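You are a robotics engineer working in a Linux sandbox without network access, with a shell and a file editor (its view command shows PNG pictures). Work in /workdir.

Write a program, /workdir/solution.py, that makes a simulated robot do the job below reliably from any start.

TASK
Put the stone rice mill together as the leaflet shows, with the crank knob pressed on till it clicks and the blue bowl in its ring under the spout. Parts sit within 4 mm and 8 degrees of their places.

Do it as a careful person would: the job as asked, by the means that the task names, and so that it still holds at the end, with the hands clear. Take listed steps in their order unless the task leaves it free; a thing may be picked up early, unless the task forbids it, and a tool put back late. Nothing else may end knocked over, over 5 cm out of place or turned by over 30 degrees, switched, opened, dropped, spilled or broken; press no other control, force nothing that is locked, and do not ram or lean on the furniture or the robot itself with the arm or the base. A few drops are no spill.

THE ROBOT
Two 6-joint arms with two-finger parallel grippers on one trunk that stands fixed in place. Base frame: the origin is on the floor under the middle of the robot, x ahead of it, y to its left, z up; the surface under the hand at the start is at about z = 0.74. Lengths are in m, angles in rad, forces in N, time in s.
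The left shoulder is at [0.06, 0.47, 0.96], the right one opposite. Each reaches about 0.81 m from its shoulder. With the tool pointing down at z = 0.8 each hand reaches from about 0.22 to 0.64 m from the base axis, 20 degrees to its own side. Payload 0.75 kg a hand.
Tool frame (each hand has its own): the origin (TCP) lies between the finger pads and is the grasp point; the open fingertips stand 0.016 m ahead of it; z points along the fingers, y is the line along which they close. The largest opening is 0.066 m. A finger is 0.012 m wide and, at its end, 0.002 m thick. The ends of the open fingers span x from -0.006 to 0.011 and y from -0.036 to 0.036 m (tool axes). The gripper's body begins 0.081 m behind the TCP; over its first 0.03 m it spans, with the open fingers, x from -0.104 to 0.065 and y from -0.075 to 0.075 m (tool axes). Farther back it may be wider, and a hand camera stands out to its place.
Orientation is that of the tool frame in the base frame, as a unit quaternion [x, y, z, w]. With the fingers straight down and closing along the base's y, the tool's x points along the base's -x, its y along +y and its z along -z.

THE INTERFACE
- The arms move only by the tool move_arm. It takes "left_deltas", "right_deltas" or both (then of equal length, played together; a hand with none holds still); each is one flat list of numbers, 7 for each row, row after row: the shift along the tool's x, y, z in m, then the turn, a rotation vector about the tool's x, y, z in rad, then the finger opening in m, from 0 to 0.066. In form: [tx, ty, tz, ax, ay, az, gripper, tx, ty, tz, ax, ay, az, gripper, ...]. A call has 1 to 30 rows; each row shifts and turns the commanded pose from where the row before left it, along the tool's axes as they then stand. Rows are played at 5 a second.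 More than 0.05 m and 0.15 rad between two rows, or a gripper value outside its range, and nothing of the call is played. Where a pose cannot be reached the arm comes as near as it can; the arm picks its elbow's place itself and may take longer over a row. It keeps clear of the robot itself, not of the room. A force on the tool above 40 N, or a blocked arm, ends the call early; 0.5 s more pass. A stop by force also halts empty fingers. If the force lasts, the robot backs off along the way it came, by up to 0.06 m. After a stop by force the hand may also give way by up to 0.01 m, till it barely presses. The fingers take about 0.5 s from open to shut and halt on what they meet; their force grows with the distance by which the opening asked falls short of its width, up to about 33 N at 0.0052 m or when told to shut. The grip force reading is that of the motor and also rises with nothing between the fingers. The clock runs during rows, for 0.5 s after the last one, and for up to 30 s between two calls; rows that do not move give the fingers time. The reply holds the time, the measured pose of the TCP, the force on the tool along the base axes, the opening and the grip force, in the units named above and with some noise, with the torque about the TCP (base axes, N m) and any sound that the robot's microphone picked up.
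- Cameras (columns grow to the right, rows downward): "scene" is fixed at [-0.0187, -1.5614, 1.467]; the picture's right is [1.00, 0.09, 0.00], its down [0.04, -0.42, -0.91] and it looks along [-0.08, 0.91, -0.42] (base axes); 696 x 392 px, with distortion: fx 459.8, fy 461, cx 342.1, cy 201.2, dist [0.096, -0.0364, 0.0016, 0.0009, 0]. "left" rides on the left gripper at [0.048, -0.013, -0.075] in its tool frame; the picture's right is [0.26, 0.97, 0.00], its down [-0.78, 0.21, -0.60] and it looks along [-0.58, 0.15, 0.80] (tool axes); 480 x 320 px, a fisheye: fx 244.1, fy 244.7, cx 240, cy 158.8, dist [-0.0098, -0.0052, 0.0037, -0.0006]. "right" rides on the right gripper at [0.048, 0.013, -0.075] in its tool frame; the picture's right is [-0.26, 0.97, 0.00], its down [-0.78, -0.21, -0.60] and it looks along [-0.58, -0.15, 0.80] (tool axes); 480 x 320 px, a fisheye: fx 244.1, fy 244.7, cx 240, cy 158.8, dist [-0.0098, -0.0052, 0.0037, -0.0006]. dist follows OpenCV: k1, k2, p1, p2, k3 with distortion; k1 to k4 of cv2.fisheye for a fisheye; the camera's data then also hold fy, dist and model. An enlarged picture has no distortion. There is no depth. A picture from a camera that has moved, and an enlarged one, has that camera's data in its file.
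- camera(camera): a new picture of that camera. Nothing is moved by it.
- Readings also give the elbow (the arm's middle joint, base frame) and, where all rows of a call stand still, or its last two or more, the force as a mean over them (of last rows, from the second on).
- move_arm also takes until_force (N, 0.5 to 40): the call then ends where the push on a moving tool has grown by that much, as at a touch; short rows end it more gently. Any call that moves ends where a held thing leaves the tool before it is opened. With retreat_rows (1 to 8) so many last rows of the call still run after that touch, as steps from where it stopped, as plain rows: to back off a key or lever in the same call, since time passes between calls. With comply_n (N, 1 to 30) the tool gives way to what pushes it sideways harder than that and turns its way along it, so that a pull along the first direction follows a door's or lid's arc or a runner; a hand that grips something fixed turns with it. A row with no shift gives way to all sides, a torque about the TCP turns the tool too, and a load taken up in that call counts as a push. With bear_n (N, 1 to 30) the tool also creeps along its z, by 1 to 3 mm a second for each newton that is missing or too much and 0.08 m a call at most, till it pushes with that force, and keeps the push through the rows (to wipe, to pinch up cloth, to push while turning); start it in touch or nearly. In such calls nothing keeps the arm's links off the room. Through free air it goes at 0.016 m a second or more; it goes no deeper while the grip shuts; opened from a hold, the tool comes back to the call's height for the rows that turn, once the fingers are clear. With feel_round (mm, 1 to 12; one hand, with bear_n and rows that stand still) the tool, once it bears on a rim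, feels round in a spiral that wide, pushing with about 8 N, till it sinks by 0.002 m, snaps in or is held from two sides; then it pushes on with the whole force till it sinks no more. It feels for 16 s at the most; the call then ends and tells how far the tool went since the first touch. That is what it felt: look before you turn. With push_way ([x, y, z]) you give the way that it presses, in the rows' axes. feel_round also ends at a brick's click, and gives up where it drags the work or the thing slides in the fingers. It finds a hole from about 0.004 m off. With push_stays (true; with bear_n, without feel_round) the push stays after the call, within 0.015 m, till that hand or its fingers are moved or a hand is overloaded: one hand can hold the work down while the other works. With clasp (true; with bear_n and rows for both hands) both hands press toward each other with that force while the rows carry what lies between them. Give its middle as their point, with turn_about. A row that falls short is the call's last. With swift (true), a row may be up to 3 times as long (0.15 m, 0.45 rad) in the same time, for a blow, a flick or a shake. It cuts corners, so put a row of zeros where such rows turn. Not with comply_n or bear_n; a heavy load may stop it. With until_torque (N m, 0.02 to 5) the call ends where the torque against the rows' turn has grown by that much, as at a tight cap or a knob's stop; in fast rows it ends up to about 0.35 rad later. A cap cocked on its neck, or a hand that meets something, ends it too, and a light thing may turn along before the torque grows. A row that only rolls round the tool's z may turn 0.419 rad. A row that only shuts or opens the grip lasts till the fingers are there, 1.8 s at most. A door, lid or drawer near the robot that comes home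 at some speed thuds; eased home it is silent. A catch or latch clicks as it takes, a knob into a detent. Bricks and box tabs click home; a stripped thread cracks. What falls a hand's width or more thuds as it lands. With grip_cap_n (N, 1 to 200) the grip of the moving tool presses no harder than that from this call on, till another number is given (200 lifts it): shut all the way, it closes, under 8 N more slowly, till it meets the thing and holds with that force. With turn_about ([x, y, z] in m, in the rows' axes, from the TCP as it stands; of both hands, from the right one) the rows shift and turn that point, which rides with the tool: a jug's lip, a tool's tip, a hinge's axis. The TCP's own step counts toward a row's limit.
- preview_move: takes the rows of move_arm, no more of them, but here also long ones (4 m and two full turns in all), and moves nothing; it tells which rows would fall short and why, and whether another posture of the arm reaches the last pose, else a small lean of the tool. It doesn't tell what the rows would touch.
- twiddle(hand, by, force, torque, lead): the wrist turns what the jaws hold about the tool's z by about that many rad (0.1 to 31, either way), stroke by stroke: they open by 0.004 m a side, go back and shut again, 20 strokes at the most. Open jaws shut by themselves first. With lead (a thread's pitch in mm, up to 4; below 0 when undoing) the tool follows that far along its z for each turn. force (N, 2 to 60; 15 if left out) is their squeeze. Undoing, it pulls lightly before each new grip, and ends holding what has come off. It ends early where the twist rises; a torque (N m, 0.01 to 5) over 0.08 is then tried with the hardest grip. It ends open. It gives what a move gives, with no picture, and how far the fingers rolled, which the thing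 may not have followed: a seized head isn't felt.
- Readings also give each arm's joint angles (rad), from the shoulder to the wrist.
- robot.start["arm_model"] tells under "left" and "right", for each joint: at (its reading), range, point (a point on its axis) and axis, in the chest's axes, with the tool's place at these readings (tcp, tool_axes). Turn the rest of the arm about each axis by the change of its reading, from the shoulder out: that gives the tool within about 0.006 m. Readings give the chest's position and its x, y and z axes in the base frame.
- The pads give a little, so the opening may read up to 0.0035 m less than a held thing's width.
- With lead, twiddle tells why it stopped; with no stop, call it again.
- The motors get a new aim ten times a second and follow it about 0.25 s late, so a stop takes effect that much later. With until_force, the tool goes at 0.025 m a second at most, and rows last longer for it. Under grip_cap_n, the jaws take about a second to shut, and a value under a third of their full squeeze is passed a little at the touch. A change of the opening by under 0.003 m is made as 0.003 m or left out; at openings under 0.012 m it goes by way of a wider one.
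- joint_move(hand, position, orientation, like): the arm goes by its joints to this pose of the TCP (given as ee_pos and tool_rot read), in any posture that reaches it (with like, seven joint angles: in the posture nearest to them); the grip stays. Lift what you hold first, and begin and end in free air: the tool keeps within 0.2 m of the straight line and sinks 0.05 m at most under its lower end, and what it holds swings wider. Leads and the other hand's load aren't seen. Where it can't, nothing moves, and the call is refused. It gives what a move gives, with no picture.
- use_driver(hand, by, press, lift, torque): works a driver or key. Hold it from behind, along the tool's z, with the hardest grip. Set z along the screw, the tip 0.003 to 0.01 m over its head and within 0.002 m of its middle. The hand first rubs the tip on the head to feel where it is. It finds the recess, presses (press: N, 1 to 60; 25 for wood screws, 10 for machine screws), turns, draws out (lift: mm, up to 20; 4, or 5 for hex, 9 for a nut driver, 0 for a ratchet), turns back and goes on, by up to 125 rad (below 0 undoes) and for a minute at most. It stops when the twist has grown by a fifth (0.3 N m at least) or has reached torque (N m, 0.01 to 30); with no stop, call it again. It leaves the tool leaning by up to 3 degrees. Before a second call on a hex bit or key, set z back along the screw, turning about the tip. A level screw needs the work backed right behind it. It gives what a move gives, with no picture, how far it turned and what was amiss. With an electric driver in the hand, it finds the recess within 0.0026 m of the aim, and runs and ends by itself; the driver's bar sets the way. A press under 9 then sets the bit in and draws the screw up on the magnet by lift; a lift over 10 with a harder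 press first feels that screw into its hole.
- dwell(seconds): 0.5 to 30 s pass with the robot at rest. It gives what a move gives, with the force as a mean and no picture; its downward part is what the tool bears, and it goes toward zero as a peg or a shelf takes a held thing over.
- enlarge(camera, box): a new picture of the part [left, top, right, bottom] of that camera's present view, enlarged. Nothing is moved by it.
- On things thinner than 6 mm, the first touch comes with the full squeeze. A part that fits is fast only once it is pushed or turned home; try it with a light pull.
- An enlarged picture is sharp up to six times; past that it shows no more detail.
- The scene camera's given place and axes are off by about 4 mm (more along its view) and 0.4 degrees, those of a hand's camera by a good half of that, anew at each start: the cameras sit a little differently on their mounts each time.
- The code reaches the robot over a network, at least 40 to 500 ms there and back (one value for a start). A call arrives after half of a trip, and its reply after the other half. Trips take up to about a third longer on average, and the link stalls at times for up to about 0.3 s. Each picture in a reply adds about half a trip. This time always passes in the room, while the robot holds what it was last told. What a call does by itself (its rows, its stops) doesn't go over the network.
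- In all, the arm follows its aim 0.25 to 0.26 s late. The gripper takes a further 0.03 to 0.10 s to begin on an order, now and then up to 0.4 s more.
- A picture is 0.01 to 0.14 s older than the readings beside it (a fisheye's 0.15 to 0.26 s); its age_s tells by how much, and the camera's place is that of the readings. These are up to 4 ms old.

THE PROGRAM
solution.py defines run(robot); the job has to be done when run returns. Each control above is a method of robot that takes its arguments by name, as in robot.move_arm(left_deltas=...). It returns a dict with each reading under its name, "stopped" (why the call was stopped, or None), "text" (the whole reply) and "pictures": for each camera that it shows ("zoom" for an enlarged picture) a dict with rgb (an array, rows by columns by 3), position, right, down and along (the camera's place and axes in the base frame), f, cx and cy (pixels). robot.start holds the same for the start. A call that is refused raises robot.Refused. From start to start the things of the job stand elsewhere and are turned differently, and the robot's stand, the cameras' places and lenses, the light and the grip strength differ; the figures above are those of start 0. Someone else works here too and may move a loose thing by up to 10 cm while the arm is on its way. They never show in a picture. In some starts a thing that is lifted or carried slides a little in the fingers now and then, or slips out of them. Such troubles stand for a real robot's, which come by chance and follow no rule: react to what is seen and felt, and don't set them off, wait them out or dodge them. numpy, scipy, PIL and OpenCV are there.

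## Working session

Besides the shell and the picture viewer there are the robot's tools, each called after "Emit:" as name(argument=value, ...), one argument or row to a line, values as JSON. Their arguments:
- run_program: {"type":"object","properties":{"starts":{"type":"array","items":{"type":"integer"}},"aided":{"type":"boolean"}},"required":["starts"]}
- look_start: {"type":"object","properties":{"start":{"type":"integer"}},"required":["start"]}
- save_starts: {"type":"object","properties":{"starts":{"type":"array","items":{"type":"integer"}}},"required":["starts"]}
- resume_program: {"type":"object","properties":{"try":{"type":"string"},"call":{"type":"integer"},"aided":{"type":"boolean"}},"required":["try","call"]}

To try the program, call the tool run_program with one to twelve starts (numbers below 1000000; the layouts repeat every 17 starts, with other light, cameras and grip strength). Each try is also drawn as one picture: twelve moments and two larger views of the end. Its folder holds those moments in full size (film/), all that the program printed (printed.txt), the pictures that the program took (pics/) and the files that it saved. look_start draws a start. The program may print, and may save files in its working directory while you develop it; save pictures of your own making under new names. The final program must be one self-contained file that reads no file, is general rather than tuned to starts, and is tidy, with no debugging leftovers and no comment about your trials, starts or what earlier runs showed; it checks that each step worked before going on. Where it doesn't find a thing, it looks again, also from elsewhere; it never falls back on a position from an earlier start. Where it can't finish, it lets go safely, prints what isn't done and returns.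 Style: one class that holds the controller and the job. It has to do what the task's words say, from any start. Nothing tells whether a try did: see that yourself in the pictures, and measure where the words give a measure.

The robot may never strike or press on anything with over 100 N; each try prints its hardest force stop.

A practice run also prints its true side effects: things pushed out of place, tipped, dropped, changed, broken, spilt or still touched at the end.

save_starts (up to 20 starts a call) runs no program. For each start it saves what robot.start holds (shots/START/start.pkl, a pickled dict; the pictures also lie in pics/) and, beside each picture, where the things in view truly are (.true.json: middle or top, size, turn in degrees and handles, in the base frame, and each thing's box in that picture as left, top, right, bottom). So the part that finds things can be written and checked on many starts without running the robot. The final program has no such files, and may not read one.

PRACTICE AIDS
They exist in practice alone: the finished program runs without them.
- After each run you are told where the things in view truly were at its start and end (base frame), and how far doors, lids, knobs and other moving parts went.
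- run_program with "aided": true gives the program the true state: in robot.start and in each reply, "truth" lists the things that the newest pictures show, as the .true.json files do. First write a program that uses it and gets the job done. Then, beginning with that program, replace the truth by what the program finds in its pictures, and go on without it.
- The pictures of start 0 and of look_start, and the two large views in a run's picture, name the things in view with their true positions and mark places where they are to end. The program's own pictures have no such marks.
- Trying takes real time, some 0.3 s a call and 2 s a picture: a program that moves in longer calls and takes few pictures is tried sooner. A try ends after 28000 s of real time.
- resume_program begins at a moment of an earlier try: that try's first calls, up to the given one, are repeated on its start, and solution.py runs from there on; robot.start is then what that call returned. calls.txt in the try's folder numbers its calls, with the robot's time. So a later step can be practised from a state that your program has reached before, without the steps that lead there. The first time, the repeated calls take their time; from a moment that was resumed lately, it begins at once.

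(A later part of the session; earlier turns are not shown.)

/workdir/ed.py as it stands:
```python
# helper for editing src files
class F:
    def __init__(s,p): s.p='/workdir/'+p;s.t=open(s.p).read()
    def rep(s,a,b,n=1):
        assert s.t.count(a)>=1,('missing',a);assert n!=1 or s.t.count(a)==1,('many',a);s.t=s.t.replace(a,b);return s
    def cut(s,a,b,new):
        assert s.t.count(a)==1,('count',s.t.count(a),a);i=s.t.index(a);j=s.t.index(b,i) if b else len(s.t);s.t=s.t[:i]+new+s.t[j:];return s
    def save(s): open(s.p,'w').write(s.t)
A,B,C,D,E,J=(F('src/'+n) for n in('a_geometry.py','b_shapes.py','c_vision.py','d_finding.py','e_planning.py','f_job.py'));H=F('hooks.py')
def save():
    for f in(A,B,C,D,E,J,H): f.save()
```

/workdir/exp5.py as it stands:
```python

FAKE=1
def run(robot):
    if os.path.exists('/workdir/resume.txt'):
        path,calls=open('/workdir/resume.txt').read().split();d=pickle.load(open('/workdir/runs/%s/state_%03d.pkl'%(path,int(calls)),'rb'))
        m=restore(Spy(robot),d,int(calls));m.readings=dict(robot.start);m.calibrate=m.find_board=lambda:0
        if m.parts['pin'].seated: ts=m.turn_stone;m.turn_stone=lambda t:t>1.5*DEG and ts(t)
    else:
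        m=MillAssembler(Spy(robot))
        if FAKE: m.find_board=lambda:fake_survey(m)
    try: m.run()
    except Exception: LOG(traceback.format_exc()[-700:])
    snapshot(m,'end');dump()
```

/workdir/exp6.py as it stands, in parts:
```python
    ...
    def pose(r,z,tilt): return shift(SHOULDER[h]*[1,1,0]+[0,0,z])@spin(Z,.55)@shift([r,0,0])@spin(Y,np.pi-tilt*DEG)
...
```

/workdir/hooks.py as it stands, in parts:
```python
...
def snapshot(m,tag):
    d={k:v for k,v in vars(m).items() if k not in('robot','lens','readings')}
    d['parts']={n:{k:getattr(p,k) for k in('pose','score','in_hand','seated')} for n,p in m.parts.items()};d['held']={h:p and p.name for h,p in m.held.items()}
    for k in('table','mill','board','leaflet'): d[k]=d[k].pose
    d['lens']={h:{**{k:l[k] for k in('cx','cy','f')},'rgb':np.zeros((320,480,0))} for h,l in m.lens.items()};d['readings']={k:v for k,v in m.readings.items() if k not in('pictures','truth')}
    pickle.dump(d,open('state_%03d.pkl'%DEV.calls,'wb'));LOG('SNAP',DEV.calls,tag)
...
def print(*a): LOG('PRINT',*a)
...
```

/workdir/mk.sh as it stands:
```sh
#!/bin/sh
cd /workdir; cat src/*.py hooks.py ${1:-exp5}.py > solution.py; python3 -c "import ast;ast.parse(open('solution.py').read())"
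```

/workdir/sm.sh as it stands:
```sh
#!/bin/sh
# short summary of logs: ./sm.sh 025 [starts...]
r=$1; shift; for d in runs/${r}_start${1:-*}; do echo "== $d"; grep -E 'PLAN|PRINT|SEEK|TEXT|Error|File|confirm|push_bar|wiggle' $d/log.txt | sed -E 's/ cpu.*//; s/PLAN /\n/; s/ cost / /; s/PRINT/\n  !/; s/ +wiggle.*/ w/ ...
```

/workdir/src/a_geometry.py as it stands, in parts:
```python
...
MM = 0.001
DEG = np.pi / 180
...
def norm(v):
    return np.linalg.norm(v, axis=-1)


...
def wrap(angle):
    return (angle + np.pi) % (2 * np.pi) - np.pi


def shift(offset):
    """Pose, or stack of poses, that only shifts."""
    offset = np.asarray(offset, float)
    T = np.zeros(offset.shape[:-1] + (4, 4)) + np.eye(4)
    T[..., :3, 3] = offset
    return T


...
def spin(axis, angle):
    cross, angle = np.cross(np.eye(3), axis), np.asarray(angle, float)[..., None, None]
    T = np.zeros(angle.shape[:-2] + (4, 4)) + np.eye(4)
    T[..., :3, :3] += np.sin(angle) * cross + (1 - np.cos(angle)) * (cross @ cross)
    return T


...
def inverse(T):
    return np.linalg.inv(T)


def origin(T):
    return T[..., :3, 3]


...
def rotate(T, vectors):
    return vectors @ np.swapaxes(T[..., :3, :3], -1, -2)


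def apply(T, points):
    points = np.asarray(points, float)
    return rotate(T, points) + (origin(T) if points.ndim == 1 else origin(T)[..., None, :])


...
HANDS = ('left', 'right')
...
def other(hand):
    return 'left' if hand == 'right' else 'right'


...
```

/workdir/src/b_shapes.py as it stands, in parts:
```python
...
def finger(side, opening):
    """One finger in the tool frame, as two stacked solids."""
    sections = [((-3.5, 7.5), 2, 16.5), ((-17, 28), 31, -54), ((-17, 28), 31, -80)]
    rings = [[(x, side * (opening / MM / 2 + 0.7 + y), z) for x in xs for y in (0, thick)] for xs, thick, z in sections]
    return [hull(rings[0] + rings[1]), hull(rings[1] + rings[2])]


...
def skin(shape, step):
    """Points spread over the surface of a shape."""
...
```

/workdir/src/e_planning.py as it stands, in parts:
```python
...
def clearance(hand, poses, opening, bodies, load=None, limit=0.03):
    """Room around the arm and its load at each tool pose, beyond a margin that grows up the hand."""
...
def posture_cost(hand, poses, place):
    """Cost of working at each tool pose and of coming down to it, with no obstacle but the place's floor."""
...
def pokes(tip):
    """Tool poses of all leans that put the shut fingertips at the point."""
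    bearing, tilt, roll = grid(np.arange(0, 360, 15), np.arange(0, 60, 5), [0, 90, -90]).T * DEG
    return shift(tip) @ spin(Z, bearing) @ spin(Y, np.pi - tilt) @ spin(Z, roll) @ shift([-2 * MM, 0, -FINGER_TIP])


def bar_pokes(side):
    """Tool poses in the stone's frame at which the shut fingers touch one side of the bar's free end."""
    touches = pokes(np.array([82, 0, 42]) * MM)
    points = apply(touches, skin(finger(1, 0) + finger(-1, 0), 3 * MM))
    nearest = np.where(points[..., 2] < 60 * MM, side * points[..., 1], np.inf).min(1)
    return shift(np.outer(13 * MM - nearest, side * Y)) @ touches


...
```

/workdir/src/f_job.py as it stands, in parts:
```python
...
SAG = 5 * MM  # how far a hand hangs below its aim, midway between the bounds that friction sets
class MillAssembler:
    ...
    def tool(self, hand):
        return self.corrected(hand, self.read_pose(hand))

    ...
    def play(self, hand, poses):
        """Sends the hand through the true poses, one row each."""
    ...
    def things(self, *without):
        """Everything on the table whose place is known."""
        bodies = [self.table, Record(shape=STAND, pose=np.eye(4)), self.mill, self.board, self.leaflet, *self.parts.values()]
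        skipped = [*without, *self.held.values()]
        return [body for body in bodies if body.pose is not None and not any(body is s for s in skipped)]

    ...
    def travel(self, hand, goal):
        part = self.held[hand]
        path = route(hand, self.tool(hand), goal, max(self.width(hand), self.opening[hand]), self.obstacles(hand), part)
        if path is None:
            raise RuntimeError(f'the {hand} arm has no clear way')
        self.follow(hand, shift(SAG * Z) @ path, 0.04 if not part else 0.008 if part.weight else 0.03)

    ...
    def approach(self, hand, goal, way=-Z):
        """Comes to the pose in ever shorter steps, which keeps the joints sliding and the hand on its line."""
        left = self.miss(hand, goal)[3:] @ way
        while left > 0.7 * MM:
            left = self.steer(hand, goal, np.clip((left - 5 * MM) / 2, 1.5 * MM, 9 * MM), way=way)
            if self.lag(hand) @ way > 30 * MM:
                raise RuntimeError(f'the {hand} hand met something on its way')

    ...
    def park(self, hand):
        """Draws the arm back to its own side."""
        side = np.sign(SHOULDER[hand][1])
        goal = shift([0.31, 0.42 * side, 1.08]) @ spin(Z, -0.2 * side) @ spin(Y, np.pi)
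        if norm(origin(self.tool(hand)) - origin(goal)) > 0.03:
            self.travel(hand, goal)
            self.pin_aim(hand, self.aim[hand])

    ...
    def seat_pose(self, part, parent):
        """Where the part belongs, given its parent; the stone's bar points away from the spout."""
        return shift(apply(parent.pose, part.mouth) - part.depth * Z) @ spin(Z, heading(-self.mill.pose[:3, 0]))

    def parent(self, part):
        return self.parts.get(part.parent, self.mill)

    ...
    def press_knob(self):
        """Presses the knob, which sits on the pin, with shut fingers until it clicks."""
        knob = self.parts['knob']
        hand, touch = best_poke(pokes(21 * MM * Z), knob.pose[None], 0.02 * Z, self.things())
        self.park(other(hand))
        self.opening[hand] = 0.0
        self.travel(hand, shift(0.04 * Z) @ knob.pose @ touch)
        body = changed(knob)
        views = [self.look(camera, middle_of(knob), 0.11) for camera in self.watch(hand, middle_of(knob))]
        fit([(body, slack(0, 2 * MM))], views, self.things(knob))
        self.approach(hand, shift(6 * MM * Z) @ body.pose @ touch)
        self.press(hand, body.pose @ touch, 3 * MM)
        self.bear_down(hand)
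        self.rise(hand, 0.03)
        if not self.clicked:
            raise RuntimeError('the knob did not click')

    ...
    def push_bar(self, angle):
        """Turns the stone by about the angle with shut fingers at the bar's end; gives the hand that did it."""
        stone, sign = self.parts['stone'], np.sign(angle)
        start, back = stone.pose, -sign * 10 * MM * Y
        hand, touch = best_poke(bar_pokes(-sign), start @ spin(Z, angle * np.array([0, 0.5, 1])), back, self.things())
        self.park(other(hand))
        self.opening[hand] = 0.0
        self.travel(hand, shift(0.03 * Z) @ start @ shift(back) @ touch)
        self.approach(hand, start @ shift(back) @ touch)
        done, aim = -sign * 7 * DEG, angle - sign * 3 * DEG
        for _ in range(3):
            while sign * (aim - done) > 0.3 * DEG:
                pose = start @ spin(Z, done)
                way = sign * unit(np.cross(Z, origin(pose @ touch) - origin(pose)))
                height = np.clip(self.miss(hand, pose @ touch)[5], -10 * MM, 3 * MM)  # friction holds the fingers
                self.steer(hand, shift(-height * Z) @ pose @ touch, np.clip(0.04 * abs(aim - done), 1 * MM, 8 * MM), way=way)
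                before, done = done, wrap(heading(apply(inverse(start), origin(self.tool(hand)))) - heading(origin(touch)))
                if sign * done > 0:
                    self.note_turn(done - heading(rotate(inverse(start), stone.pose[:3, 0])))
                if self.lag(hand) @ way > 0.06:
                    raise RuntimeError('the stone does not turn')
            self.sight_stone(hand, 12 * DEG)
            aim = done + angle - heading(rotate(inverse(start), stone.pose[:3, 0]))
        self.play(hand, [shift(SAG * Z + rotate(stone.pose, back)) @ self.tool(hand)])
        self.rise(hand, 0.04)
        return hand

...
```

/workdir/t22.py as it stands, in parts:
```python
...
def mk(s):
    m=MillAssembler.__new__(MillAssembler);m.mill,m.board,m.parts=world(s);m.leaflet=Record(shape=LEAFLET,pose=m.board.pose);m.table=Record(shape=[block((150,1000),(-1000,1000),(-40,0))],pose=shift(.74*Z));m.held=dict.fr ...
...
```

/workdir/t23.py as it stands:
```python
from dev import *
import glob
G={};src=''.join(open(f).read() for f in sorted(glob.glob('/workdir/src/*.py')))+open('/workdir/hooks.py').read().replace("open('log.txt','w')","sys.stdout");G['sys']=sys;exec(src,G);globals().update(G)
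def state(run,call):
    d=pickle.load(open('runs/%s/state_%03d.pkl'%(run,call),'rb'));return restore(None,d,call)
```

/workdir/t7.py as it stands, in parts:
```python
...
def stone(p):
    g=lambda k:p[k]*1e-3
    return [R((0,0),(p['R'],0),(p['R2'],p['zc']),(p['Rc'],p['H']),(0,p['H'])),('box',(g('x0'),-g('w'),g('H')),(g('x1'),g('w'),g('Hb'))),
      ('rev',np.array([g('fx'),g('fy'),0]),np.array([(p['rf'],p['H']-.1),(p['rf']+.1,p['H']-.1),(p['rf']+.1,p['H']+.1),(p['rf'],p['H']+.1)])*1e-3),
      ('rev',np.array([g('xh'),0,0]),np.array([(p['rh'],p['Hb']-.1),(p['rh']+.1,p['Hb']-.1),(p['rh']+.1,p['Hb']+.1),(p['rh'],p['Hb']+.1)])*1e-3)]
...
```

Emit:
run_program(
  starts=[2,3,8,12],
)

```text
start 2: the program crashed; ended at 82 s after 38 calls; force stops 0; side effects: none; picture: runs/025_start2/film.png
truly, at the start (base frame, m): mill base middle [0.525, 0.074, 0.808], turned -164.0 degrees; pivot peg middle [0.562, -0.365, 0.748], turned 178.0 degrees; bronze bush middle [0.478, -0.249, 0.761], turned -91.0 degrees; top stone middle [0.657, 0.38, 0.782], turned 63.0 degrees; crank pin middle [0.363, -0.3, 0.785], turned -140.0 degrees; crank grip middle [0.497, 0.267, 0.779], turned -14.0 degrees; rice hopper middle [0.698, -0.18, 0.785], turned -126.0 degrees; small blue bowl middle [0.396, -0.168, 0.774], turned -103.0 degrees; crank knob middle [0.49, 0.457, 0.762], turned -13.0 degrees; mill board middle [0.551, 0.078, 0.753], turned -90.0 degrees
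truly, at the end (base frame, m): mill base middle [0.525, 0.074, 0.808], turned -164.0 degrees; pivot peg middle [0.562, -0.365, 0.748], turned 178.0 degrees; bronze bush middle [0.478, -0.249, 0.761], turned -91.0 degrees; top stone middle [0.657, 0.38, 0.782], turned 63.0 degrees; crank pin middle [0.363, -0.3, 0.785], turned -140.0 degrees; crank grip middle [0.497, 0.267, 0.779], turned -14.0 degrees; rice hopper middle [0.698, -0.18, 0.785], turned -126.0 degrees; small blue bowl middle [0.396, -0.168, 0.774], turned -103.0 degrees; crank knob middle [0.49, 0.457, 0.762], turned -13.0 degrees; mill board middle [0.551, 0.078, 0.753], turned -90.0 degrees
Traceback (most recent call last):
  File "solution.py", line 1856, in run
    try: m.run()
         ~~~~~^^
  File "solution.py", line 1728, in run
    while steps and self.persist(steps[0][1]):
                    ~~~~~~~~~~~~^^^^^^^^^^^^^
  File "solution.py", line 1707, in persist
    step()
    ~~~~^^
  File "solution.py", line 1782, in g
    if after: after(m,r,*a,**k)
              ~~~~~^^^^^^^^^^^^
  File "solution.py", line 1807, in <lambda>
    trace('calibrate',None,lambda m,r:LOG('calibrated',DEV.calls,origin(m.mill.pose)*1e3,heading(m.mill.pose[:3,0])/DEG,'cpu %.0f'%DEV.cpu))
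                                      ~~~^^^^^^^^^^^^^^^^^^^^^^^^^^^^^^^^^^^^^^^^^^^^^^^^^^^^^^^^^^^^^^^^^^^^^^^^^^^^^^^^^^^^^^^^^^^^^^^^^^
  File "solution.py", line 1742, in LOG
    with np.printoptions(precision=2,suppress=True,linewidth=200): print(*a,file=_log,flush=True)
                                                                   ~~~~~^^^^^^^^^^^^^^^^^^^^^^^^^
TypeError: print() got an unexpected keyword argument 'file'

During handling of the above exception, another exception occurred:

Traceback (most recent call last):
  File "solution.py", line 1857, in run
    except Exception: LOG(traceback.format_exc()[-700:])
                      ~~~^^^^^^^^^^^^^^^^^^^^^^^^^^^^^^^
  File "solution.py", line 1742, in LOG
    with np.printoptions(precision=2,suppress=True,linewidth=200): print(*a,file=_log,flush=True)
                                                                   ~~~~~^^^^^^^^^^^^^^^^^^^^^^^^^
TypeError: print() got an unexpected keyword argument 'file'

start 3: the program crashed; ended at 79 s after 38 calls; force stops 0; side effects: none; picture: runs/025_start3/film.png
truly, at the start (base frame, m): mill base middle [0.534, -0.09, 0.808], turned -92.0 degrees; pivot peg middle [0.491, -0.275, 0.775], turned -26.0 degrees; bronze bush middle [0.401, -0.402, 0.761], turned -110.0 degrees; top stone middle [0.499, 0.164, 0.782], turned -11.0 degrees; crank pin middle [0.429, -0.295, 0.797], turned -77.0 degrees; crank grip middle [0.351, 0.154, 0.779], turned 26.0 degrees; rice hopper middle [0.578, -0.344, 0.785], turned -124.0 degrees; small blue bowl middle [0.342, -0.172, 0.773], turned -121.0 degrees; crank knob middle [0.332, 0.227, 0.762], turned -29.0 degrees; mill board middle [0.495, -0.061, 0.753], turned -92.0 degrees
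truly, at the end (base frame, m): mill base middle [0.534, -0.09, 0.808], turned -92.0 degrees; pivot peg middle [0.491, -0.275, 0.775], turned -26.0 degrees; bronze bush middle [0.401, -0.402, 0.761], turned -110.0 degrees; top stone middle [0.499, 0.164, 0.782], turned -11.0 degrees; crank pin middle [0.429, -0.295, 0.797], turned -77.0 degrees; crank grip middle [0.351, 0.154, 0.779], turned 26.0 degrees; rice hopper middle [0.578, -0.344, 0.785], turned -124.0 degrees; small blue bowl middle [0.342, -0.172, 0.773], turned -121.0 degrees; crank knob middle [0.332, 0.227, 0.762], turned -29.0 degrees; mill board middle [0.495, -0.061, 0.753], turned -92.0 degrees
Traceback (most recent call last):
  File "solution.py", line 1856, in run
    try: m.run()
         ~~~~~^^
  File "solution.py", line 1728, in run
    while steps and self.persist(steps[0][1]):
                    ~~~~~~~~~~~~^^^^^^^^^^^^^
  File "solution.py", line 1707, in persist
    step()
    ~~~~^^
  File "solution.py", line 1782, in g
    if after: after(m,r,*a,**k)
              ~~~~~^^^^^^^^^^^^
  File "solution.py", line 1807, in <lambda>
    trace('calibrate',None,lambda m,r:LOG('calibrated',DEV.calls,origin(m.mill.pose)*1e3,heading(m.mill.pose[:3,0])/DEG,'cpu %.0f'%DEV.cpu))
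                                      ~~~^^^^^^^^^^^^^^^^^^^^^^^^^^^^^^^^^^^^^^^^^^^^^^^^^^^^^^^^^^^^^^^^^^^^^^^^^^^^^^^^^^^^^^^^^^^^^^^^^^
  File "solution.py", line 1742, in LOG
    with np.printoptions(precision=2,suppress=True,linewidth=200): print(*a,file=_log,flush=True)
                                                                   ~~~~~^^^^^^^^^^^^^^^^^^^^^^^^^
TypeError: print() got an unexpected keyword argument 'file'

During handling of the above exception, another exception occurred:

Traceback (most recent call last):
  File "solution.py", line 1857, in run
    except Exception: LOG(traceback.format_exc()[-700:])
                      ~~~^^^^^^^^^^^^^^^^^^^^^^^^^^^^^^^
  File "solution.py", line 1742, in LOG
    with np.printoptions(precision=2,suppress=True,linewidth=200): print(*a,file=_log,flush=True)
                                                                   ~~~~~^^^^^^^^^^^^^^^^^^^^^^^^^
TypeError: print() got an unexpected keyword argument 'file'

start 8: the program crashed; ended at 71 s after 38 calls; force stops 0; side effects: none; picture: runs/025_start8/film.png
truly, at the start (base frame, m): mill base middle [0.541, -0.149, 0.808], turned -90.0 degrees; pivot peg middle [0.544, -0.527, 0.775], turned -76.0 degrees; bronze bush middle [0.511, -0.342, 0.761], turned 60.0 degrees; top stone middle [0.503, 0.164, 0.782], turned 101.0 degrees; crank pin middle [0.331, -0.367, 0.797], turned 113.0 degrees; crank grip middle [0.354, -0.029, 0.779], turned -155.0 degrees; rice hopper middle [0.645, -0.484, 0.785], turned 20.0 degrees; small blue bowl middle [0.326, -0.27, 0.773], turned 89.0 degrees; crank knob middle [0.35, 0.22, 0.762], turned -59.0 degrees; mill board middle [0.501, -0.122, 0.753], turned -90.0 degrees
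truly, at the end (base frame, m): mill base middle [0.541, -0.149, 0.808], turned -90.0 degrees; pivot peg middle [0.544, -0.527, 0.775], turned -76.0 degrees; bronze bush middle [0.511, -0.342, 0.761], turned 60.0 degrees; top stone middle [0.503, 0.164, 0.782], turned 101.0 degrees; crank pin middle [0.331, -0.367, 0.797], turned 113.0 degrees; crank grip middle [0.354, -0.029, 0.779], turned -155.0 degrees; rice hopper middle [0.645, -0.484, 0.785], turned 20.0 degrees; small blue bowl middle [0.326, -0.27, 0.773], turned 89.0 degrees; crank knob middle [0.35, 0.22, 0.762], turned -59.0 degrees; mill board middle [0.501, -0.122, 0.753], turned -90.0 degrees
Traceback (most recent call last):
  File "solution.py", line 1856, in run
    try: m.run()
         ~~~~~^^
  File "solution.py", line 1728, in run
    while steps and self.persist(steps[0][1]):
                    ~~~~~~~~~~~~^^^^^^^^^^^^^
  File "solution.py", line 1707, in persist
    step()
    ~~~~^^
  File "solution.py", line 1782, in g
    if after: after(m,r,*a,**k)
              ~~~~~^^^^^^^^^^^^
  File "solution.py", line 1807, in <lambda>
    trace('calibrate',None,lambda m,r:LOG('calibrated',DEV.calls,origin(m.mill.pose)*1e3,heading(m.mill.pose[:3,0])/DEG,'cpu %.0f'%DEV.cpu))
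                                      ~~~^^^^^^^^^^^^^^^^^^^^^^^^^^^^^^^^^^^^^^^^^^^^^^^^^^^^^^^^^^^^^^^^^^^^^^^^^^^^^^^^^^^^^^^^^^^^^^^^^^
  File "solution.py", line 1742, in LOG
    with np.printoptions(precision=2,suppress=True,linewidth=200): print(*a,file=_log,flush=True)
                                                                   ~~~~~^^^^^^^^^^^^^^^^^^^^^^^^^
TypeError: print() got an unexpected keyword argument 'file'

During handling of the above exception, another exception occurred:

Traceback (most recent call last):
  File "solution.py", line 1857, in run
    except Exception: LOG(traceback.format_exc()[-700:])
                      ~~~^^^^^^^^^^^^^^^^^^^^^^^^^^^^^^^
  File "solution.py", line 1742, in LOG
    with np.printoptions(precision=2,suppress=True,linewidth=200): print(*a,file=_log,flush=True)
                                                                   ~~~~~^^^^^^^^^^^^^^^^^^^^^^^^^
TypeError: print() got an unexpected keyword argument 'file'

start 12: the program crashed; ended at 76 s after 38 calls; force stops 0; side effects: none; picture: runs/025_start12/film.png
truly, at the start (base frame, m): mill base middle [0.544, -0.107, 0.808], turned -90.0 degrees; pivot peg middle [0.521, -0.371, 0.775], turned 101.0 degrees; bronze bush middle [0.394, -0.113, 0.761], turned 50.0 degrees; top stone middle [0.579, 0.213, 0.782], turned -34.0 degrees; crank pin middle [0.327, -0.363, 0.797], turned 124.0 degrees; crank grip middle [0.424, 0.116, 0.779], turned 86.0 degrees; rice hopper middle [0.677, -0.343, 0.785], turned 106.0 degrees; small blue bowl middle [0.353, -0.25, 0.773], turned 126.0 degrees; crank knob middle [0.437, 0.241, 0.762], turned 150.0 degrees; mill board middle [0.504, -0.079, 0.753], turned -90.0 degrees
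truly, at the end (base frame, m): mill base middle [0.544, -0.107, 0.808], turned -90.0 degrees; pivot peg middle [0.521, -0.371, 0.775], turned 101.0 degrees; bronze bush middle [0.394, -0.113, 0.761], turned 50.0 degrees; top stone middle [0.579, 0.213, 0.782], turned -34.0 degrees; crank pin middle [0.327, -0.363, 0.797], turned 124.0 degrees; crank grip middle [0.424, 0.116, 0.779], turned 86.0 degrees; rice hopper middle [0.677, -0.343, 0.785], turned 106.0 degrees; small blue bowl middle [0.353, -0.25, 0.773], turned 126.0 degrees; crank knob middle [0.437, 0.241, 0.762], turned 150.0 degrees; mill board middle [0.504, -0.079, 0.753], turned -90.0 degrees
Traceback (most recent call last):
  File "solution.py", line 1856, in run
    try: m.run()
         ~~~~~^^
  File "solution.py", line 1728, in run
    while steps and self.persist(steps[0][1]):
                    ~~~~~~~~~~~~^^^^^^^^^^^^^
  File "solution.py", line 1707, in persist
    step()
    ~~~~^^
  File "solution.py", line 1782, in g
    if after: after(m,r,*a,**k)
              ~~~~~^^^^^^^^^^^^
  File "solution.py", line 1807, in <lambda>
    trace('calibrate',None,lambda m,r:LOG('calibrated',DEV.calls,origin(m.mill.pose)*1e3,heading(m.mill.pose[:3,0])/DEG,'cpu %.0f'%DEV.cpu))
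                                      ~~~^^^^^^^^^^^^^^^^^^^^^^^^^^^^^^^^^^^^^^^^^^^^^^^^^^^^^^^^^^^^^^^^^^^^^^^^^^^^^^^^^^^^^^^^^^^^^^^^^^
  File "solution.py", line 1742, in LOG
    with np.printoptions(precision=2,suppress=True,linewidth=200): print(*a,file=_log,flush=True)
                                                                   ~~~~~^^^^^^^^^^^^^^^^^^^^^^^^^
TypeError: print() got an unexpected keyword argument 'file'

During handling of the above exception, another exception occurred:

Traceback (most recent call last):
  File "solution.py", line 1857, in run
    except Exception: LOG(traceback.format_exc()[-700:])
                      ~~~^^^^^^^^^^^^^^^^^^^^^^^^^^^^^^^
  File "solution.py", line 1742, in LOG
    with np.printoptions(precision=2,suppress=True,linewidth=200): print(*a,file=_log,flush=True)
                                                                   ~~~~~^^^^^^^^^^^^^^^^^^^^^^^^^
TypeError: print() got an unexpected keyword argument 'file'
```

```bash
cd /workdir; ./sm.sh 025
```

```text
== runs/025_start12
== runs/025_start2
== runs/025_start3
== runs/025_start8
```

```bash
cd /workdir; sed -i "s/: print(\*a,file=_log,flush=True)/: _log.write(' '.join(map(str,a))+'\\\\n');_log.flush()/" hooks.py; grep -n "_log.write" hooks.py; ./mk.sh; python3 -c "
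from t23 import *
G['print']('x',1)"
```

```text
7:    with np.printoptions(precision=2,suppress=True,linewidth=200): _log.write(' '.join(map(str,a))+'\n');_log.flush()
PRINT x 1
```

Emit:
run_program(
  starts=[2,3,8,12],
)

```text
start 2: the program crashed; ended at 83 s after 38 calls; force stops 0; side effects: none; picture: runs/026_start2/film.png
truly, at the start (base frame, m): mill base middle [0.525, 0.074, 0.808], turned -164.0 degrees; pivot peg middle [0.562, -0.365, 0.748], turned 178.0 degrees; bronze bush middle [0.478, -0.249, 0.761], turned -91.0 degrees; top stone middle [0.657, 0.38, 0.782], turned 63.0 degrees; crank pin middle [0.363, -0.3, 0.785], turned -140.0 degrees; crank grip middle [0.497, 0.267, 0.779], turned -14.0 degrees; rice hopper middle [0.698, -0.18, 0.785], turned -126.0 degrees; small blue bowl middle [0.396, -0.168, 0.774], turned -103.0 degrees; crank knob middle [0.49, 0.457, 0.762], turned -13.0 degrees; mill board middle [0.551, 0.078, 0.753], turned -90.0 degrees
truly, at the end (base frame, m): mill base middle [0.525, 0.074, 0.808], turned -164.0 degrees; pivot peg middle [0.562, -0.365, 0.748], turned 178.0 degrees; bronze bush middle [0.478, -0.249, 0.761], turned -91.0 degrees; top stone middle [0.657, 0.38, 0.782], turned 63.0 degrees; crank pin middle [0.363, -0.3, 0.785], turned -140.0 degrees; crank grip middle [0.497, 0.267, 0.779], turned -14.0 degrees; rice hopper middle [0.698, -0.18, 0.785], turned -126.0 degrees; small blue bowl middle [0.396, -0.168, 0.774], turned -103.0 degrees; crank knob middle [0.49, 0.457, 0.762], turned -13.0 degrees; mill board middle [0.551, 0.078, 0.753], turned -90.0 degrees
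Traceback (most recent call last):
  File "solution.py", line 1858, in run
    snapshot(m,'end');dump()
    ~~~~~~~~^^^^^^^^^
  File "solution.py", line 1764, in snapshot
    pickle.dump(d,open('state_%03d.pkl'%DEV.calls,'wb'));LOG('SNAP',DEV.calls,tag)
    ~~~~~~~~~~~^^^^^^^^^^^^^^^^^^^^^^^^^^^^^^^^^^^^^^^^^
AttributeError: Can't get local object 'run.<locals>.<lambda>'

start 3: the program crashed; ended at 83 s after 38 calls; force stops 0; side effects: none; picture: runs/026_start3/film.png
truly, at the start (base frame, m): mill base middle [0.534, -0.09, 0.808], turned -92.0 degrees; pivot peg middle [0.491, -0.275, 0.775], turned -26.0 degrees; bronze bush middle [0.401, -0.402, 0.761], turned -110.0 degrees; top stone middle [0.499, 0.164, 0.782], turned -11.0 degrees; crank pin middle [0.429, -0.295, 0.797], turned -77.0 degrees; crank grip middle [0.351, 0.154, 0.779], turned 26.0 degrees; rice hopper middle [0.578, -0.344, 0.785], turned -124.0 degrees; small blue bowl middle [0.342, -0.172, 0.773], turned -121.0 degrees; crank knob middle [0.332, 0.227, 0.762], turned -29.0 degrees; mill board middle [0.495, -0.061, 0.753], turned -92.0 degrees
truly, at the end (base frame, m): mill base middle [0.534, -0.09, 0.808], turned -92.0 degrees; pivot peg middle [0.491, -0.275, 0.775], turned -26.0 degrees; bronze bush middle [0.401, -0.402, 0.761], turned -110.0 degrees; top stone middle [0.499, 0.164, 0.782], turned -11.0 degrees; crank pin middle [0.429, -0.295, 0.797], turned -77.0 degrees; crank grip middle [0.351, 0.154, 0.779], turned 26.0 degrees; rice hopper middle [0.578, -0.344, 0.785], turned -124.0 degrees; small blue bowl middle [0.342, -0.172, 0.773], turned -121.0 degrees; crank knob middle [0.332, 0.227, 0.762], turned -29.0 degrees; mill board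 middle [0.495, -0.061, 0.753], turned -92.0 degrees
Traceback (most recent call last):
  File "solution.py", line 1858, in run
    snapshot(m,'end');dump()
    ~~~~~~~~^^^^^^^^^
  File "solution.py", line 1764, in snapshot
    pickle.dump(d,open('state_%03d.pkl'%DEV.calls,'wb'));LOG('SNAP',DEV.calls,tag)
    ~~~~~~~~~~~^^^^^^^^^^^^^^^^^^^^^^^^^^^^^^^^^^^^^^^^^
AttributeError: Can't get local object 'run.<locals>.<lambda>'

start 8: the program crashed; ended at 73 s after 38 calls; force stops 0; side effects: none; picture: runs/026_start8/film.png
truly, at the start (base frame, m): mill base middle [0.541, -0.149, 0.808], turned -90.0 degrees; pivot peg middle [0.544, -0.527, 0.775], turned -76.0 degrees; bronze bush middle [0.511, -0.342, 0.761], turned 60.0 degrees; top stone middle [0.503, 0.164, 0.782], turned 101.0 degrees; crank pin middle [0.331, -0.367, 0.797], turned 113.0 degrees; crank grip middle [0.354, -0.029, 0.779], turned -155.0 degrees; rice hopper middle [0.645, -0.484, 0.785], turned 20.0 degrees; small blue bowl middle [0.326, -0.27, 0.773], turned 89.0 degrees; crank knob middle [0.35, 0.22, 0.762], turned -59.0 degrees; mill board middle [0.501, -0.122, 0.753], turned -90.0 degrees
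truly, at the end (base frame, m): mill base middle [0.541, -0.149, 0.808], turned -90.0 degrees; pivot peg middle [0.544, -0.527, 0.775], turned -76.0 degrees; bronze bush middle [0.511, -0.342, 0.761], turned 60.0 degrees; top stone middle [0.503, 0.164, 0.782], turned 101.0 degrees; crank pin middle [0.331, -0.367, 0.797], turned 113.0 degrees; crank grip middle [0.354, -0.029, 0.779], turned -155.0 degrees; rice hopper middle [0.645, -0.484, 0.785], turned 20.0 degrees; small blue bowl middle [0.326, -0.27, 0.773], turned 89.0 degrees; crank knob middle [0.35, 0.22, 0.762], turned -59.0 degrees; mill board middle [0.501, -0.122, 0.753], turned -90.0 degrees
Traceback (most recent call last):
  File "solution.py", line 1858, in run
    snapshot(m,'end');dump()
    ~~~~~~~~^^^^^^^^^
  File "solution.py", line 1764, in snapshot
    pickle.dump(d,open('state_%03d.pkl'%DEV.calls,'wb'));LOG('SNAP',DEV.calls,tag)
    ~~~~~~~~~~~^^^^^^^^^^^^^^^^^^^^^^^^^^^^^^^^^^^^^^^^^
AttributeError: Can't get local object 'run.<locals>.<lambda>'

start 12: the program crashed; ended at 78 s after 38 calls; force stops 0; side effects: none; picture: runs/026_start12/film.png
truly, at the start (base frame, m): mill base middle [0.544, -0.107, 0.808], turned -90.0 degrees; pivot peg middle [0.521, -0.371, 0.775], turned 101.0 degrees; bronze bush middle [0.394, -0.113, 0.761], turned 50.0 degrees; top stone middle [0.579, 0.213, 0.782], turned -34.0 degrees; crank pin middle [0.327, -0.363, 0.797], turned 124.0 degrees; crank grip middle [0.424, 0.116, 0.779], turned 86.0 degrees; rice hopper middle [0.677, -0.343, 0.785], turned 106.0 degrees; small blue bowl middle [0.353, -0.25, 0.773], turned 126.0 degrees; crank knob middle [0.437, 0.241, 0.762], turned 150.0 degrees; mill board middle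 [0.504, -0.079, 0.753], turned -90.0 degrees
truly, at the end (base frame, m): mill base middle [0.544, -0.107, 0.808], turned -90.0 degrees; pivot peg middle [0.521, -0.371, 0.775], turned 101.0 degrees; bronze bush middle [0.394, -0.113, 0.761], turned 50.0 degrees; top stone middle [0.579, 0.213, 0.782], turned -34.0 degrees; crank pin middle [0.327, -0.363, 0.797], turned 124.0 degrees; crank grip middle [0.424, 0.116, 0.779], turned 86.0 degrees; rice hopper middle [0.677, -0.343, 0.785], turned 106.0 degrees; small blue bowl middle [0.353, -0.25, 0.773], turned 126.0 degrees; crank knob middle [0.437, 0.241, 0.762], turned 150.0 degrees; mill board middle [0.504, -0.079, 0.753], turned -90.0 degrees
Traceback (most recent call last):
  File "solution.py", line 1858, in run
    snapshot(m,'end');dump()
    ~~~~~~~~^^^^^^^^^
  File "solution.py", line 1764, in snapshot
    pickle.dump(d,open('state_%03d.pkl'%DEV.calls,'wb'));LOG('SNAP',DEV.calls,tag)
    ~~~~~~~~~~~^^^^^^^^^^^^^^^^^^^^^^^^^^^^^^^^^^^^^^^^^
AttributeError: Can't get local object 'run.<locals>.<lambda>'
```

```bash
cd /workdir; ./sm.sh 026
```

```text
== runs/026_start12
 File "solution.py", line 1810, in <lambda> trace('review',lambda m:snapshot(m,''));trace('seek',lambda m,p,x:LOG(' SEEK',p.name,x));trace('plan',None,lambda m,r,p:LOG('PLAN',p.name,r.take.hand,'cost %.1f'%r.cost, File "solution.py", line 1764, in snapshot
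AttributeError: Can't get local object 'run.<locals>.<lambda>'
== runs/026_start2
 File "solution.py", line 1810, in <lambda> trace('review',lambda m:snapshot(m,''));trace('seek',lambda m,p,x:LOG(' SEEK',p.name,x));trace('plan',None,lambda m,r,p:LOG('PLAN',p.name,r.take.hand,'cost %.1f'%r.cost, File "solution.py", line 1764, in snapshot
AttributeError: Can't get local object 'run.<locals>.<lambda>'
== runs/026_start3
 File "solution.py", line 1810, in <lambda> trace('review',lambda m:snapshot(m,''));trace('seek',lambda m,p,x:LOG(' SEEK',p.name,x));trace('plan',None,lambda m,r,p:LOG('PLAN',p.name,r.take.hand,'cost %.1f'%r.cost, File "solution.py", line 1764, in snapshot
AttributeError: Can't get local object 'run.<locals>.<lambda>'
== runs/026_start8
 File "solution.py", line 1810, in <lambda> trace('review',lambda m:snapshot(m,''));trace('seek',lambda m,p,x:LOG(' SEEK',p.name,x));trace('plan',None,lambda m,r,p:LOG('PLAN',p.name,r.take.hand,'cost %.1f'%r.cost, File "solution.py", line 1764, in snapshot
AttributeError: Can't get local object 'run.<locals>.<lambda>'
```

```bash
cd /workdir; sed -i "s/if k not in('robot','lens','readings')}/if k not in('robot','lens','readings') and not callable(v)}/" hooks.py; sed -i "s/    snapshot(m,'end');dump()/    dump();snapshot(m,'end')/" exp5.py; ./mk.sh
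```

```text
(no output)
```

Emit:
run_program(
  starts=[2],
)

```text
start 2: the program ran to its end; ended at 553 s after 381 calls; force stops 0; side effects: none; picture: runs/027_start2/film.png
truly, at the start (base frame, m): mill base middle [0.525, 0.074, 0.808], turned -164.0 degrees; pivot peg middle [0.562, -0.365, 0.748], turned 178.0 degrees; bronze bush middle [0.478, -0.249, 0.761], turned -91.0 degrees; top stone middle [0.657, 0.38, 0.782], turned 63.0 degrees; crank pin middle [0.363, -0.3, 0.785], turned -140.0 degrees; crank grip middle [0.497, 0.267, 0.779], turned -14.0 degrees; rice hopper middle [0.698, -0.18, 0.785], turned -126.0 degrees; small blue bowl middle [0.396, -0.168, 0.774], turned -103.0 degrees; crank knob middle [0.49, 0.457, 0.762], turned -13.0 degrees; mill board middle [0.551, 0.078, 0.753], turned -90.0 degrees
truly, at the end (base frame, m): mill base middle [0.525, 0.074, 0.808], turned -164.0 degrees; bronze bush middle [0.581, 0.089, 0.873], turned -71.0 degrees; top stone middle [0.598, 0.083, 0.894], turned -19.0 degrees; crank pin middle [0.363, -0.3, 0.785], turned -140.0 degrees; crank grip middle [0.497, 0.267, 0.779], turned -14.0 degrees; rice hopper middle [0.698, -0.18, 0.785], turned -126.0 degrees; small blue bowl middle [0.395, -0.168, 0.773], turned -104.0 degrees; crank knob middle [0.49, 0.457, 0.762], turned -13.0 degrees; purple puto pack middle [0.546, -0.635, 0.762], turned 3.0 degrees
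```

```bash
cd /workdir; ./sm.sh 027
```

```text
== runs/027_start2
peg right 7.3 30 seat t=85 ok#8 0.92/34 0.67 [ 1.8 -1.1 -0.7]
bush right 6.0 5 [ 0.47 -0.09 0.75] t=168
bush left 3.9 35 seat t=224 SEEK bush [ 0.47 -0.08 0.76]
bush right 6.2 10 [ 0.47 -0.09 0.75] t=251
bush left 3.9 35 seat t=309 ok#32 0.88/35 0.73 [ 2.7 2. -1.6]
stone left 6.3 25 drag t=389
stone left 2.9 30 seat t=434 ok#44 0.82/104 0.78 [ 3.2 -0.3 -1. ] push c363 35.6 RAISE push there is no way to bring the fingertips there
 ! Trouble: there is no way to bring the fingertips there. push c367 35.6 RAISE push there is no way to bring the fingertips there
 ! Trouble: there is no way to bring the fingertips there. push c371 35.6 RAISE push there is no way to bring the fingertips there
 ! Trouble: there is no way to bring the fingertips there. push c375 35.6 RAISE push there is no way to bring the fingertips there
 ! Trouble: there is no way to bring the fingertips there. push c379 35.6 RAISE push there is no way to bring the fingertips there
 ! Trouble: there is no way to bring the fingertips there.
 ! Not done: turning the stone to its place, fitting the pin, fitting the grip, fitting the knob, pressing the knob till it clicks, fitting the hopper, fitting the bowl, 
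```

```bash
cd /workdir; export OMP_NUM_THREADS=1; grep -A3 -E 'surveyed' runs/027_start2/log.txt | cut -c1-120 | head -5; grep 'review#' runs/027_start2/log.txt | awk '{printf "%s %s, ",$2,$3}'; python3 - <<'E'
from ed import *
E.cut("def bar_pokes(side):",None,'''def bar_pokes(sign):
    """Tool poses in the stone's frame at which the shut fingers push its bar round, and their costs."""
    touches, costs = [], []
    for x, z in ((82, 42), (55, 46), (-42, 46)):
        poses, side = pokes(np.array([x, 0, z]) * MM), -sign * np.sign(x)
        points = apply(poses, skin(finger(1, 0) + finger(-1, 0), 3 * MM))
        nearest = np.where(points[..., 2] < 60 * MM, side * points[..., 1], np.inf).min(1)
        touches += list((shift(np.outer(13 * MM - nearest, side * Y)) @ poses)[nearest > -14 * MM])
        costs += [60 / abs(x)] * (len(touches) - len(costs))
    return np.array(touches), np.array(costs)


def best_poke(touches, costs, poses, bodies):
    """The cheapest hand and touch that serve at all the poses of a part and that are clear at the first."""
    place = Record(floor=0.0, costs=costs, lift=0.02)
    costs = np.array([sum(posture_cost(hand, poses[:, None] @ touches, place)).max(0) for hand in HANDS])
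    for h, k in zip(*np.unravel_index(np.argsort(costs, axis=None)[:np.isfinite(costs).sum()], costs.shape)):
        if clearance(HANDS[h], shift(np.outer([0, 0.015, 0.03], Z)) @ poses[0] @ touches[k], 0.0, bodies).min() > 2.5 * MM:
            return HANDS[h], touches[k]
    raise RuntimeError('there is no way to bring the fingertips there')
''')
J.rep("best_poke(pokes(21 * MM * Z), knob.pose[None], 0.02 * Z, self.things())","best_poke(pokes(21 * MM * Z), 0.0, shift(np.outer([0.02, 0], Z)) @ knob.pose, self.things())")
J.cut("        start, back = stone.pose, -sign * 10 * MM * Y","        for _ in range(3):\n            while sign",'''        start, done, aim = stone.pose, -sign * 12 * DEG, angle - sign * 3 * DEG
        hand, touch = best_poke(*bar_pokes(sign), start @ spin(Z, [done, angle / 2, angle]), self.things())
        self.park(other(hand))
        self.opening[hand] = 0.0
        self.travel(hand, shift(0.03 * Z) @ start @ spin(Z, done) @ touch)
        self.approach(hand, start @ spin(Z, done) @ touch)
''')
J.rep("np.clip(0.04 * abs(aim - done), 1 * MM, 8 * MM), way=way)","step, way=way)").rep("""                height = np.clip(self.miss""","""                step = np.clip(abs(aim - done) / 2, 0.7 * DEG, 6 * DEG) * norm(origin(touch)[:2])
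                height = np.clip(self.miss""").rep("before, done = done, wrap(","done = wrap(")
J.rep("self.play(hand, [shift(SAG * Z + rotate(stone.pose, back)) @ self.tool(hand)])","self.play(hand, [shift(SAG * Z) @ start @ spin(Z, done - sign * 8 * DEG) @ inverse(start @ spin(Z, done)) @ self.tool(hand)])")
J.rep("with shut fingers at the bar's end;","with shut fingers at its bar;")
save()
E
cat > t27.py <<'E'
from t22 import *
P={sg:bar_pokes(sg) for sg in(1,-1)}
for s in map(int,sys.argv[1:]):
    m=mk(s);out=[]
    for n in('peg','bush','stone'): m.parts[n].pose=m.seat_pose(m.parts[n],m.parent(m.parts[n]))
    seat=m.parts['stone'].pose
    for off in(-135,-70,-35,-5,5,35,70,135,None,None):
        if off is None:
            off=4 if len(out)%2 else -4;m.parts['stone'].pose=seat@spin(Z,off*DEG)
            for n in('pin','grip','knob','hopper'): m.parts[n].pose=m.seat_pose(m.parts[n],m.parent(m.parts[n]))
        st=m.parts['stone'].pose=seat@spin(Z,off*DEG);a=np.clip(-off,-65,65)*DEG;sg=np.sign(a)
        try: h,t=best_poke(*P[sg],st@spin(Z,[-sg*12*DEG,a/2,a]),m.things());out.append('%d:%s%.0f/%.0f°'%(off,h[0],apply(t,[0,0,.0165])[0]*1e3,np.arccos(-t[2,2])/DEG))
        except RuntimeError: out.append('%d:NONE'%off)
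    print(s,*out,flush=True)
E
echo; python3 t27.py 0 2 3 7 8 9 14
```

```text
surveyed 163 cpu 0 
   bush 1.00 [ 517.9 -105.4  762.4] t0 y0
  refresh#19 bush 1.00 [ 517.9 -105.4  762.4] t0 y0 cpu 3.2
SNAP 163 
peg 0.76, stone 0.81, pin 0.70, knob 0.66, stone 0.80, pin 0.69, knob 0.68, stone 0.80, pin 0.69, knob 0.70, stone 0.80, pin 0.68, knob 0.70, stone 0.80, pin 0.68, knob 0.65, stone 0.79, pin 0.67, knob 0.68, stone 0.71, pin 0.69, knob 0.68, 
0 -135:r83/30° -70:r-40/15° -35:r-40/10° -5:r-41/5° 5:l80/15° 35:l80/15° 70:r83/25° 135:r80/5° -4:r-40/30° 4:l80/15°
2 -135:l83/45° -70:l-40/25° -35:l-40/20° -5:l-41/20° 5:l83/35° 35:l83/35° 70:l83/35° 135:l80/20° -4:l-40/30° 4:l82/40°
3 -135:r56/40° -70:r-40/30° -35:r-40/20° -5:r-41/20° 5:l81/20° 35:l80/25° 70:r83/40° 135:r80/20° -4:r-40/30° 4:l81/20°
7 -135:l-40/35° -70:l-42/40° -35:l-43/35° -5:l-43/35° 5:l81/20° 35:l80/20° 70:l80/25° 135:l-43/50° -4:r-41/45° 4:l81/20°
8 -135:r83/35° -70:r-40/15° -35:r-40/10° -5:r-41/10° 5:r83/30° 35:r83/25° 70:r83/25° 135:r80/5° -4:r-40/30° 4:l81/35°
9 -135:l-43/10° -70:l80/0° -35:l80/0° -5:l80/0° 5:l81/0° 35:l82/5° 70:l-43/10° 135:l-41/0° -4:l80/15° 4:l80/15°
14 -135:l-40/35° -70:l-42/40° -35:l-43/35° -5:l-43/35° 5:l81/20° 35:l80/20° 70:l80/25° 135:l-43/50° -4:r-41/45° 4:l81/20°
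```

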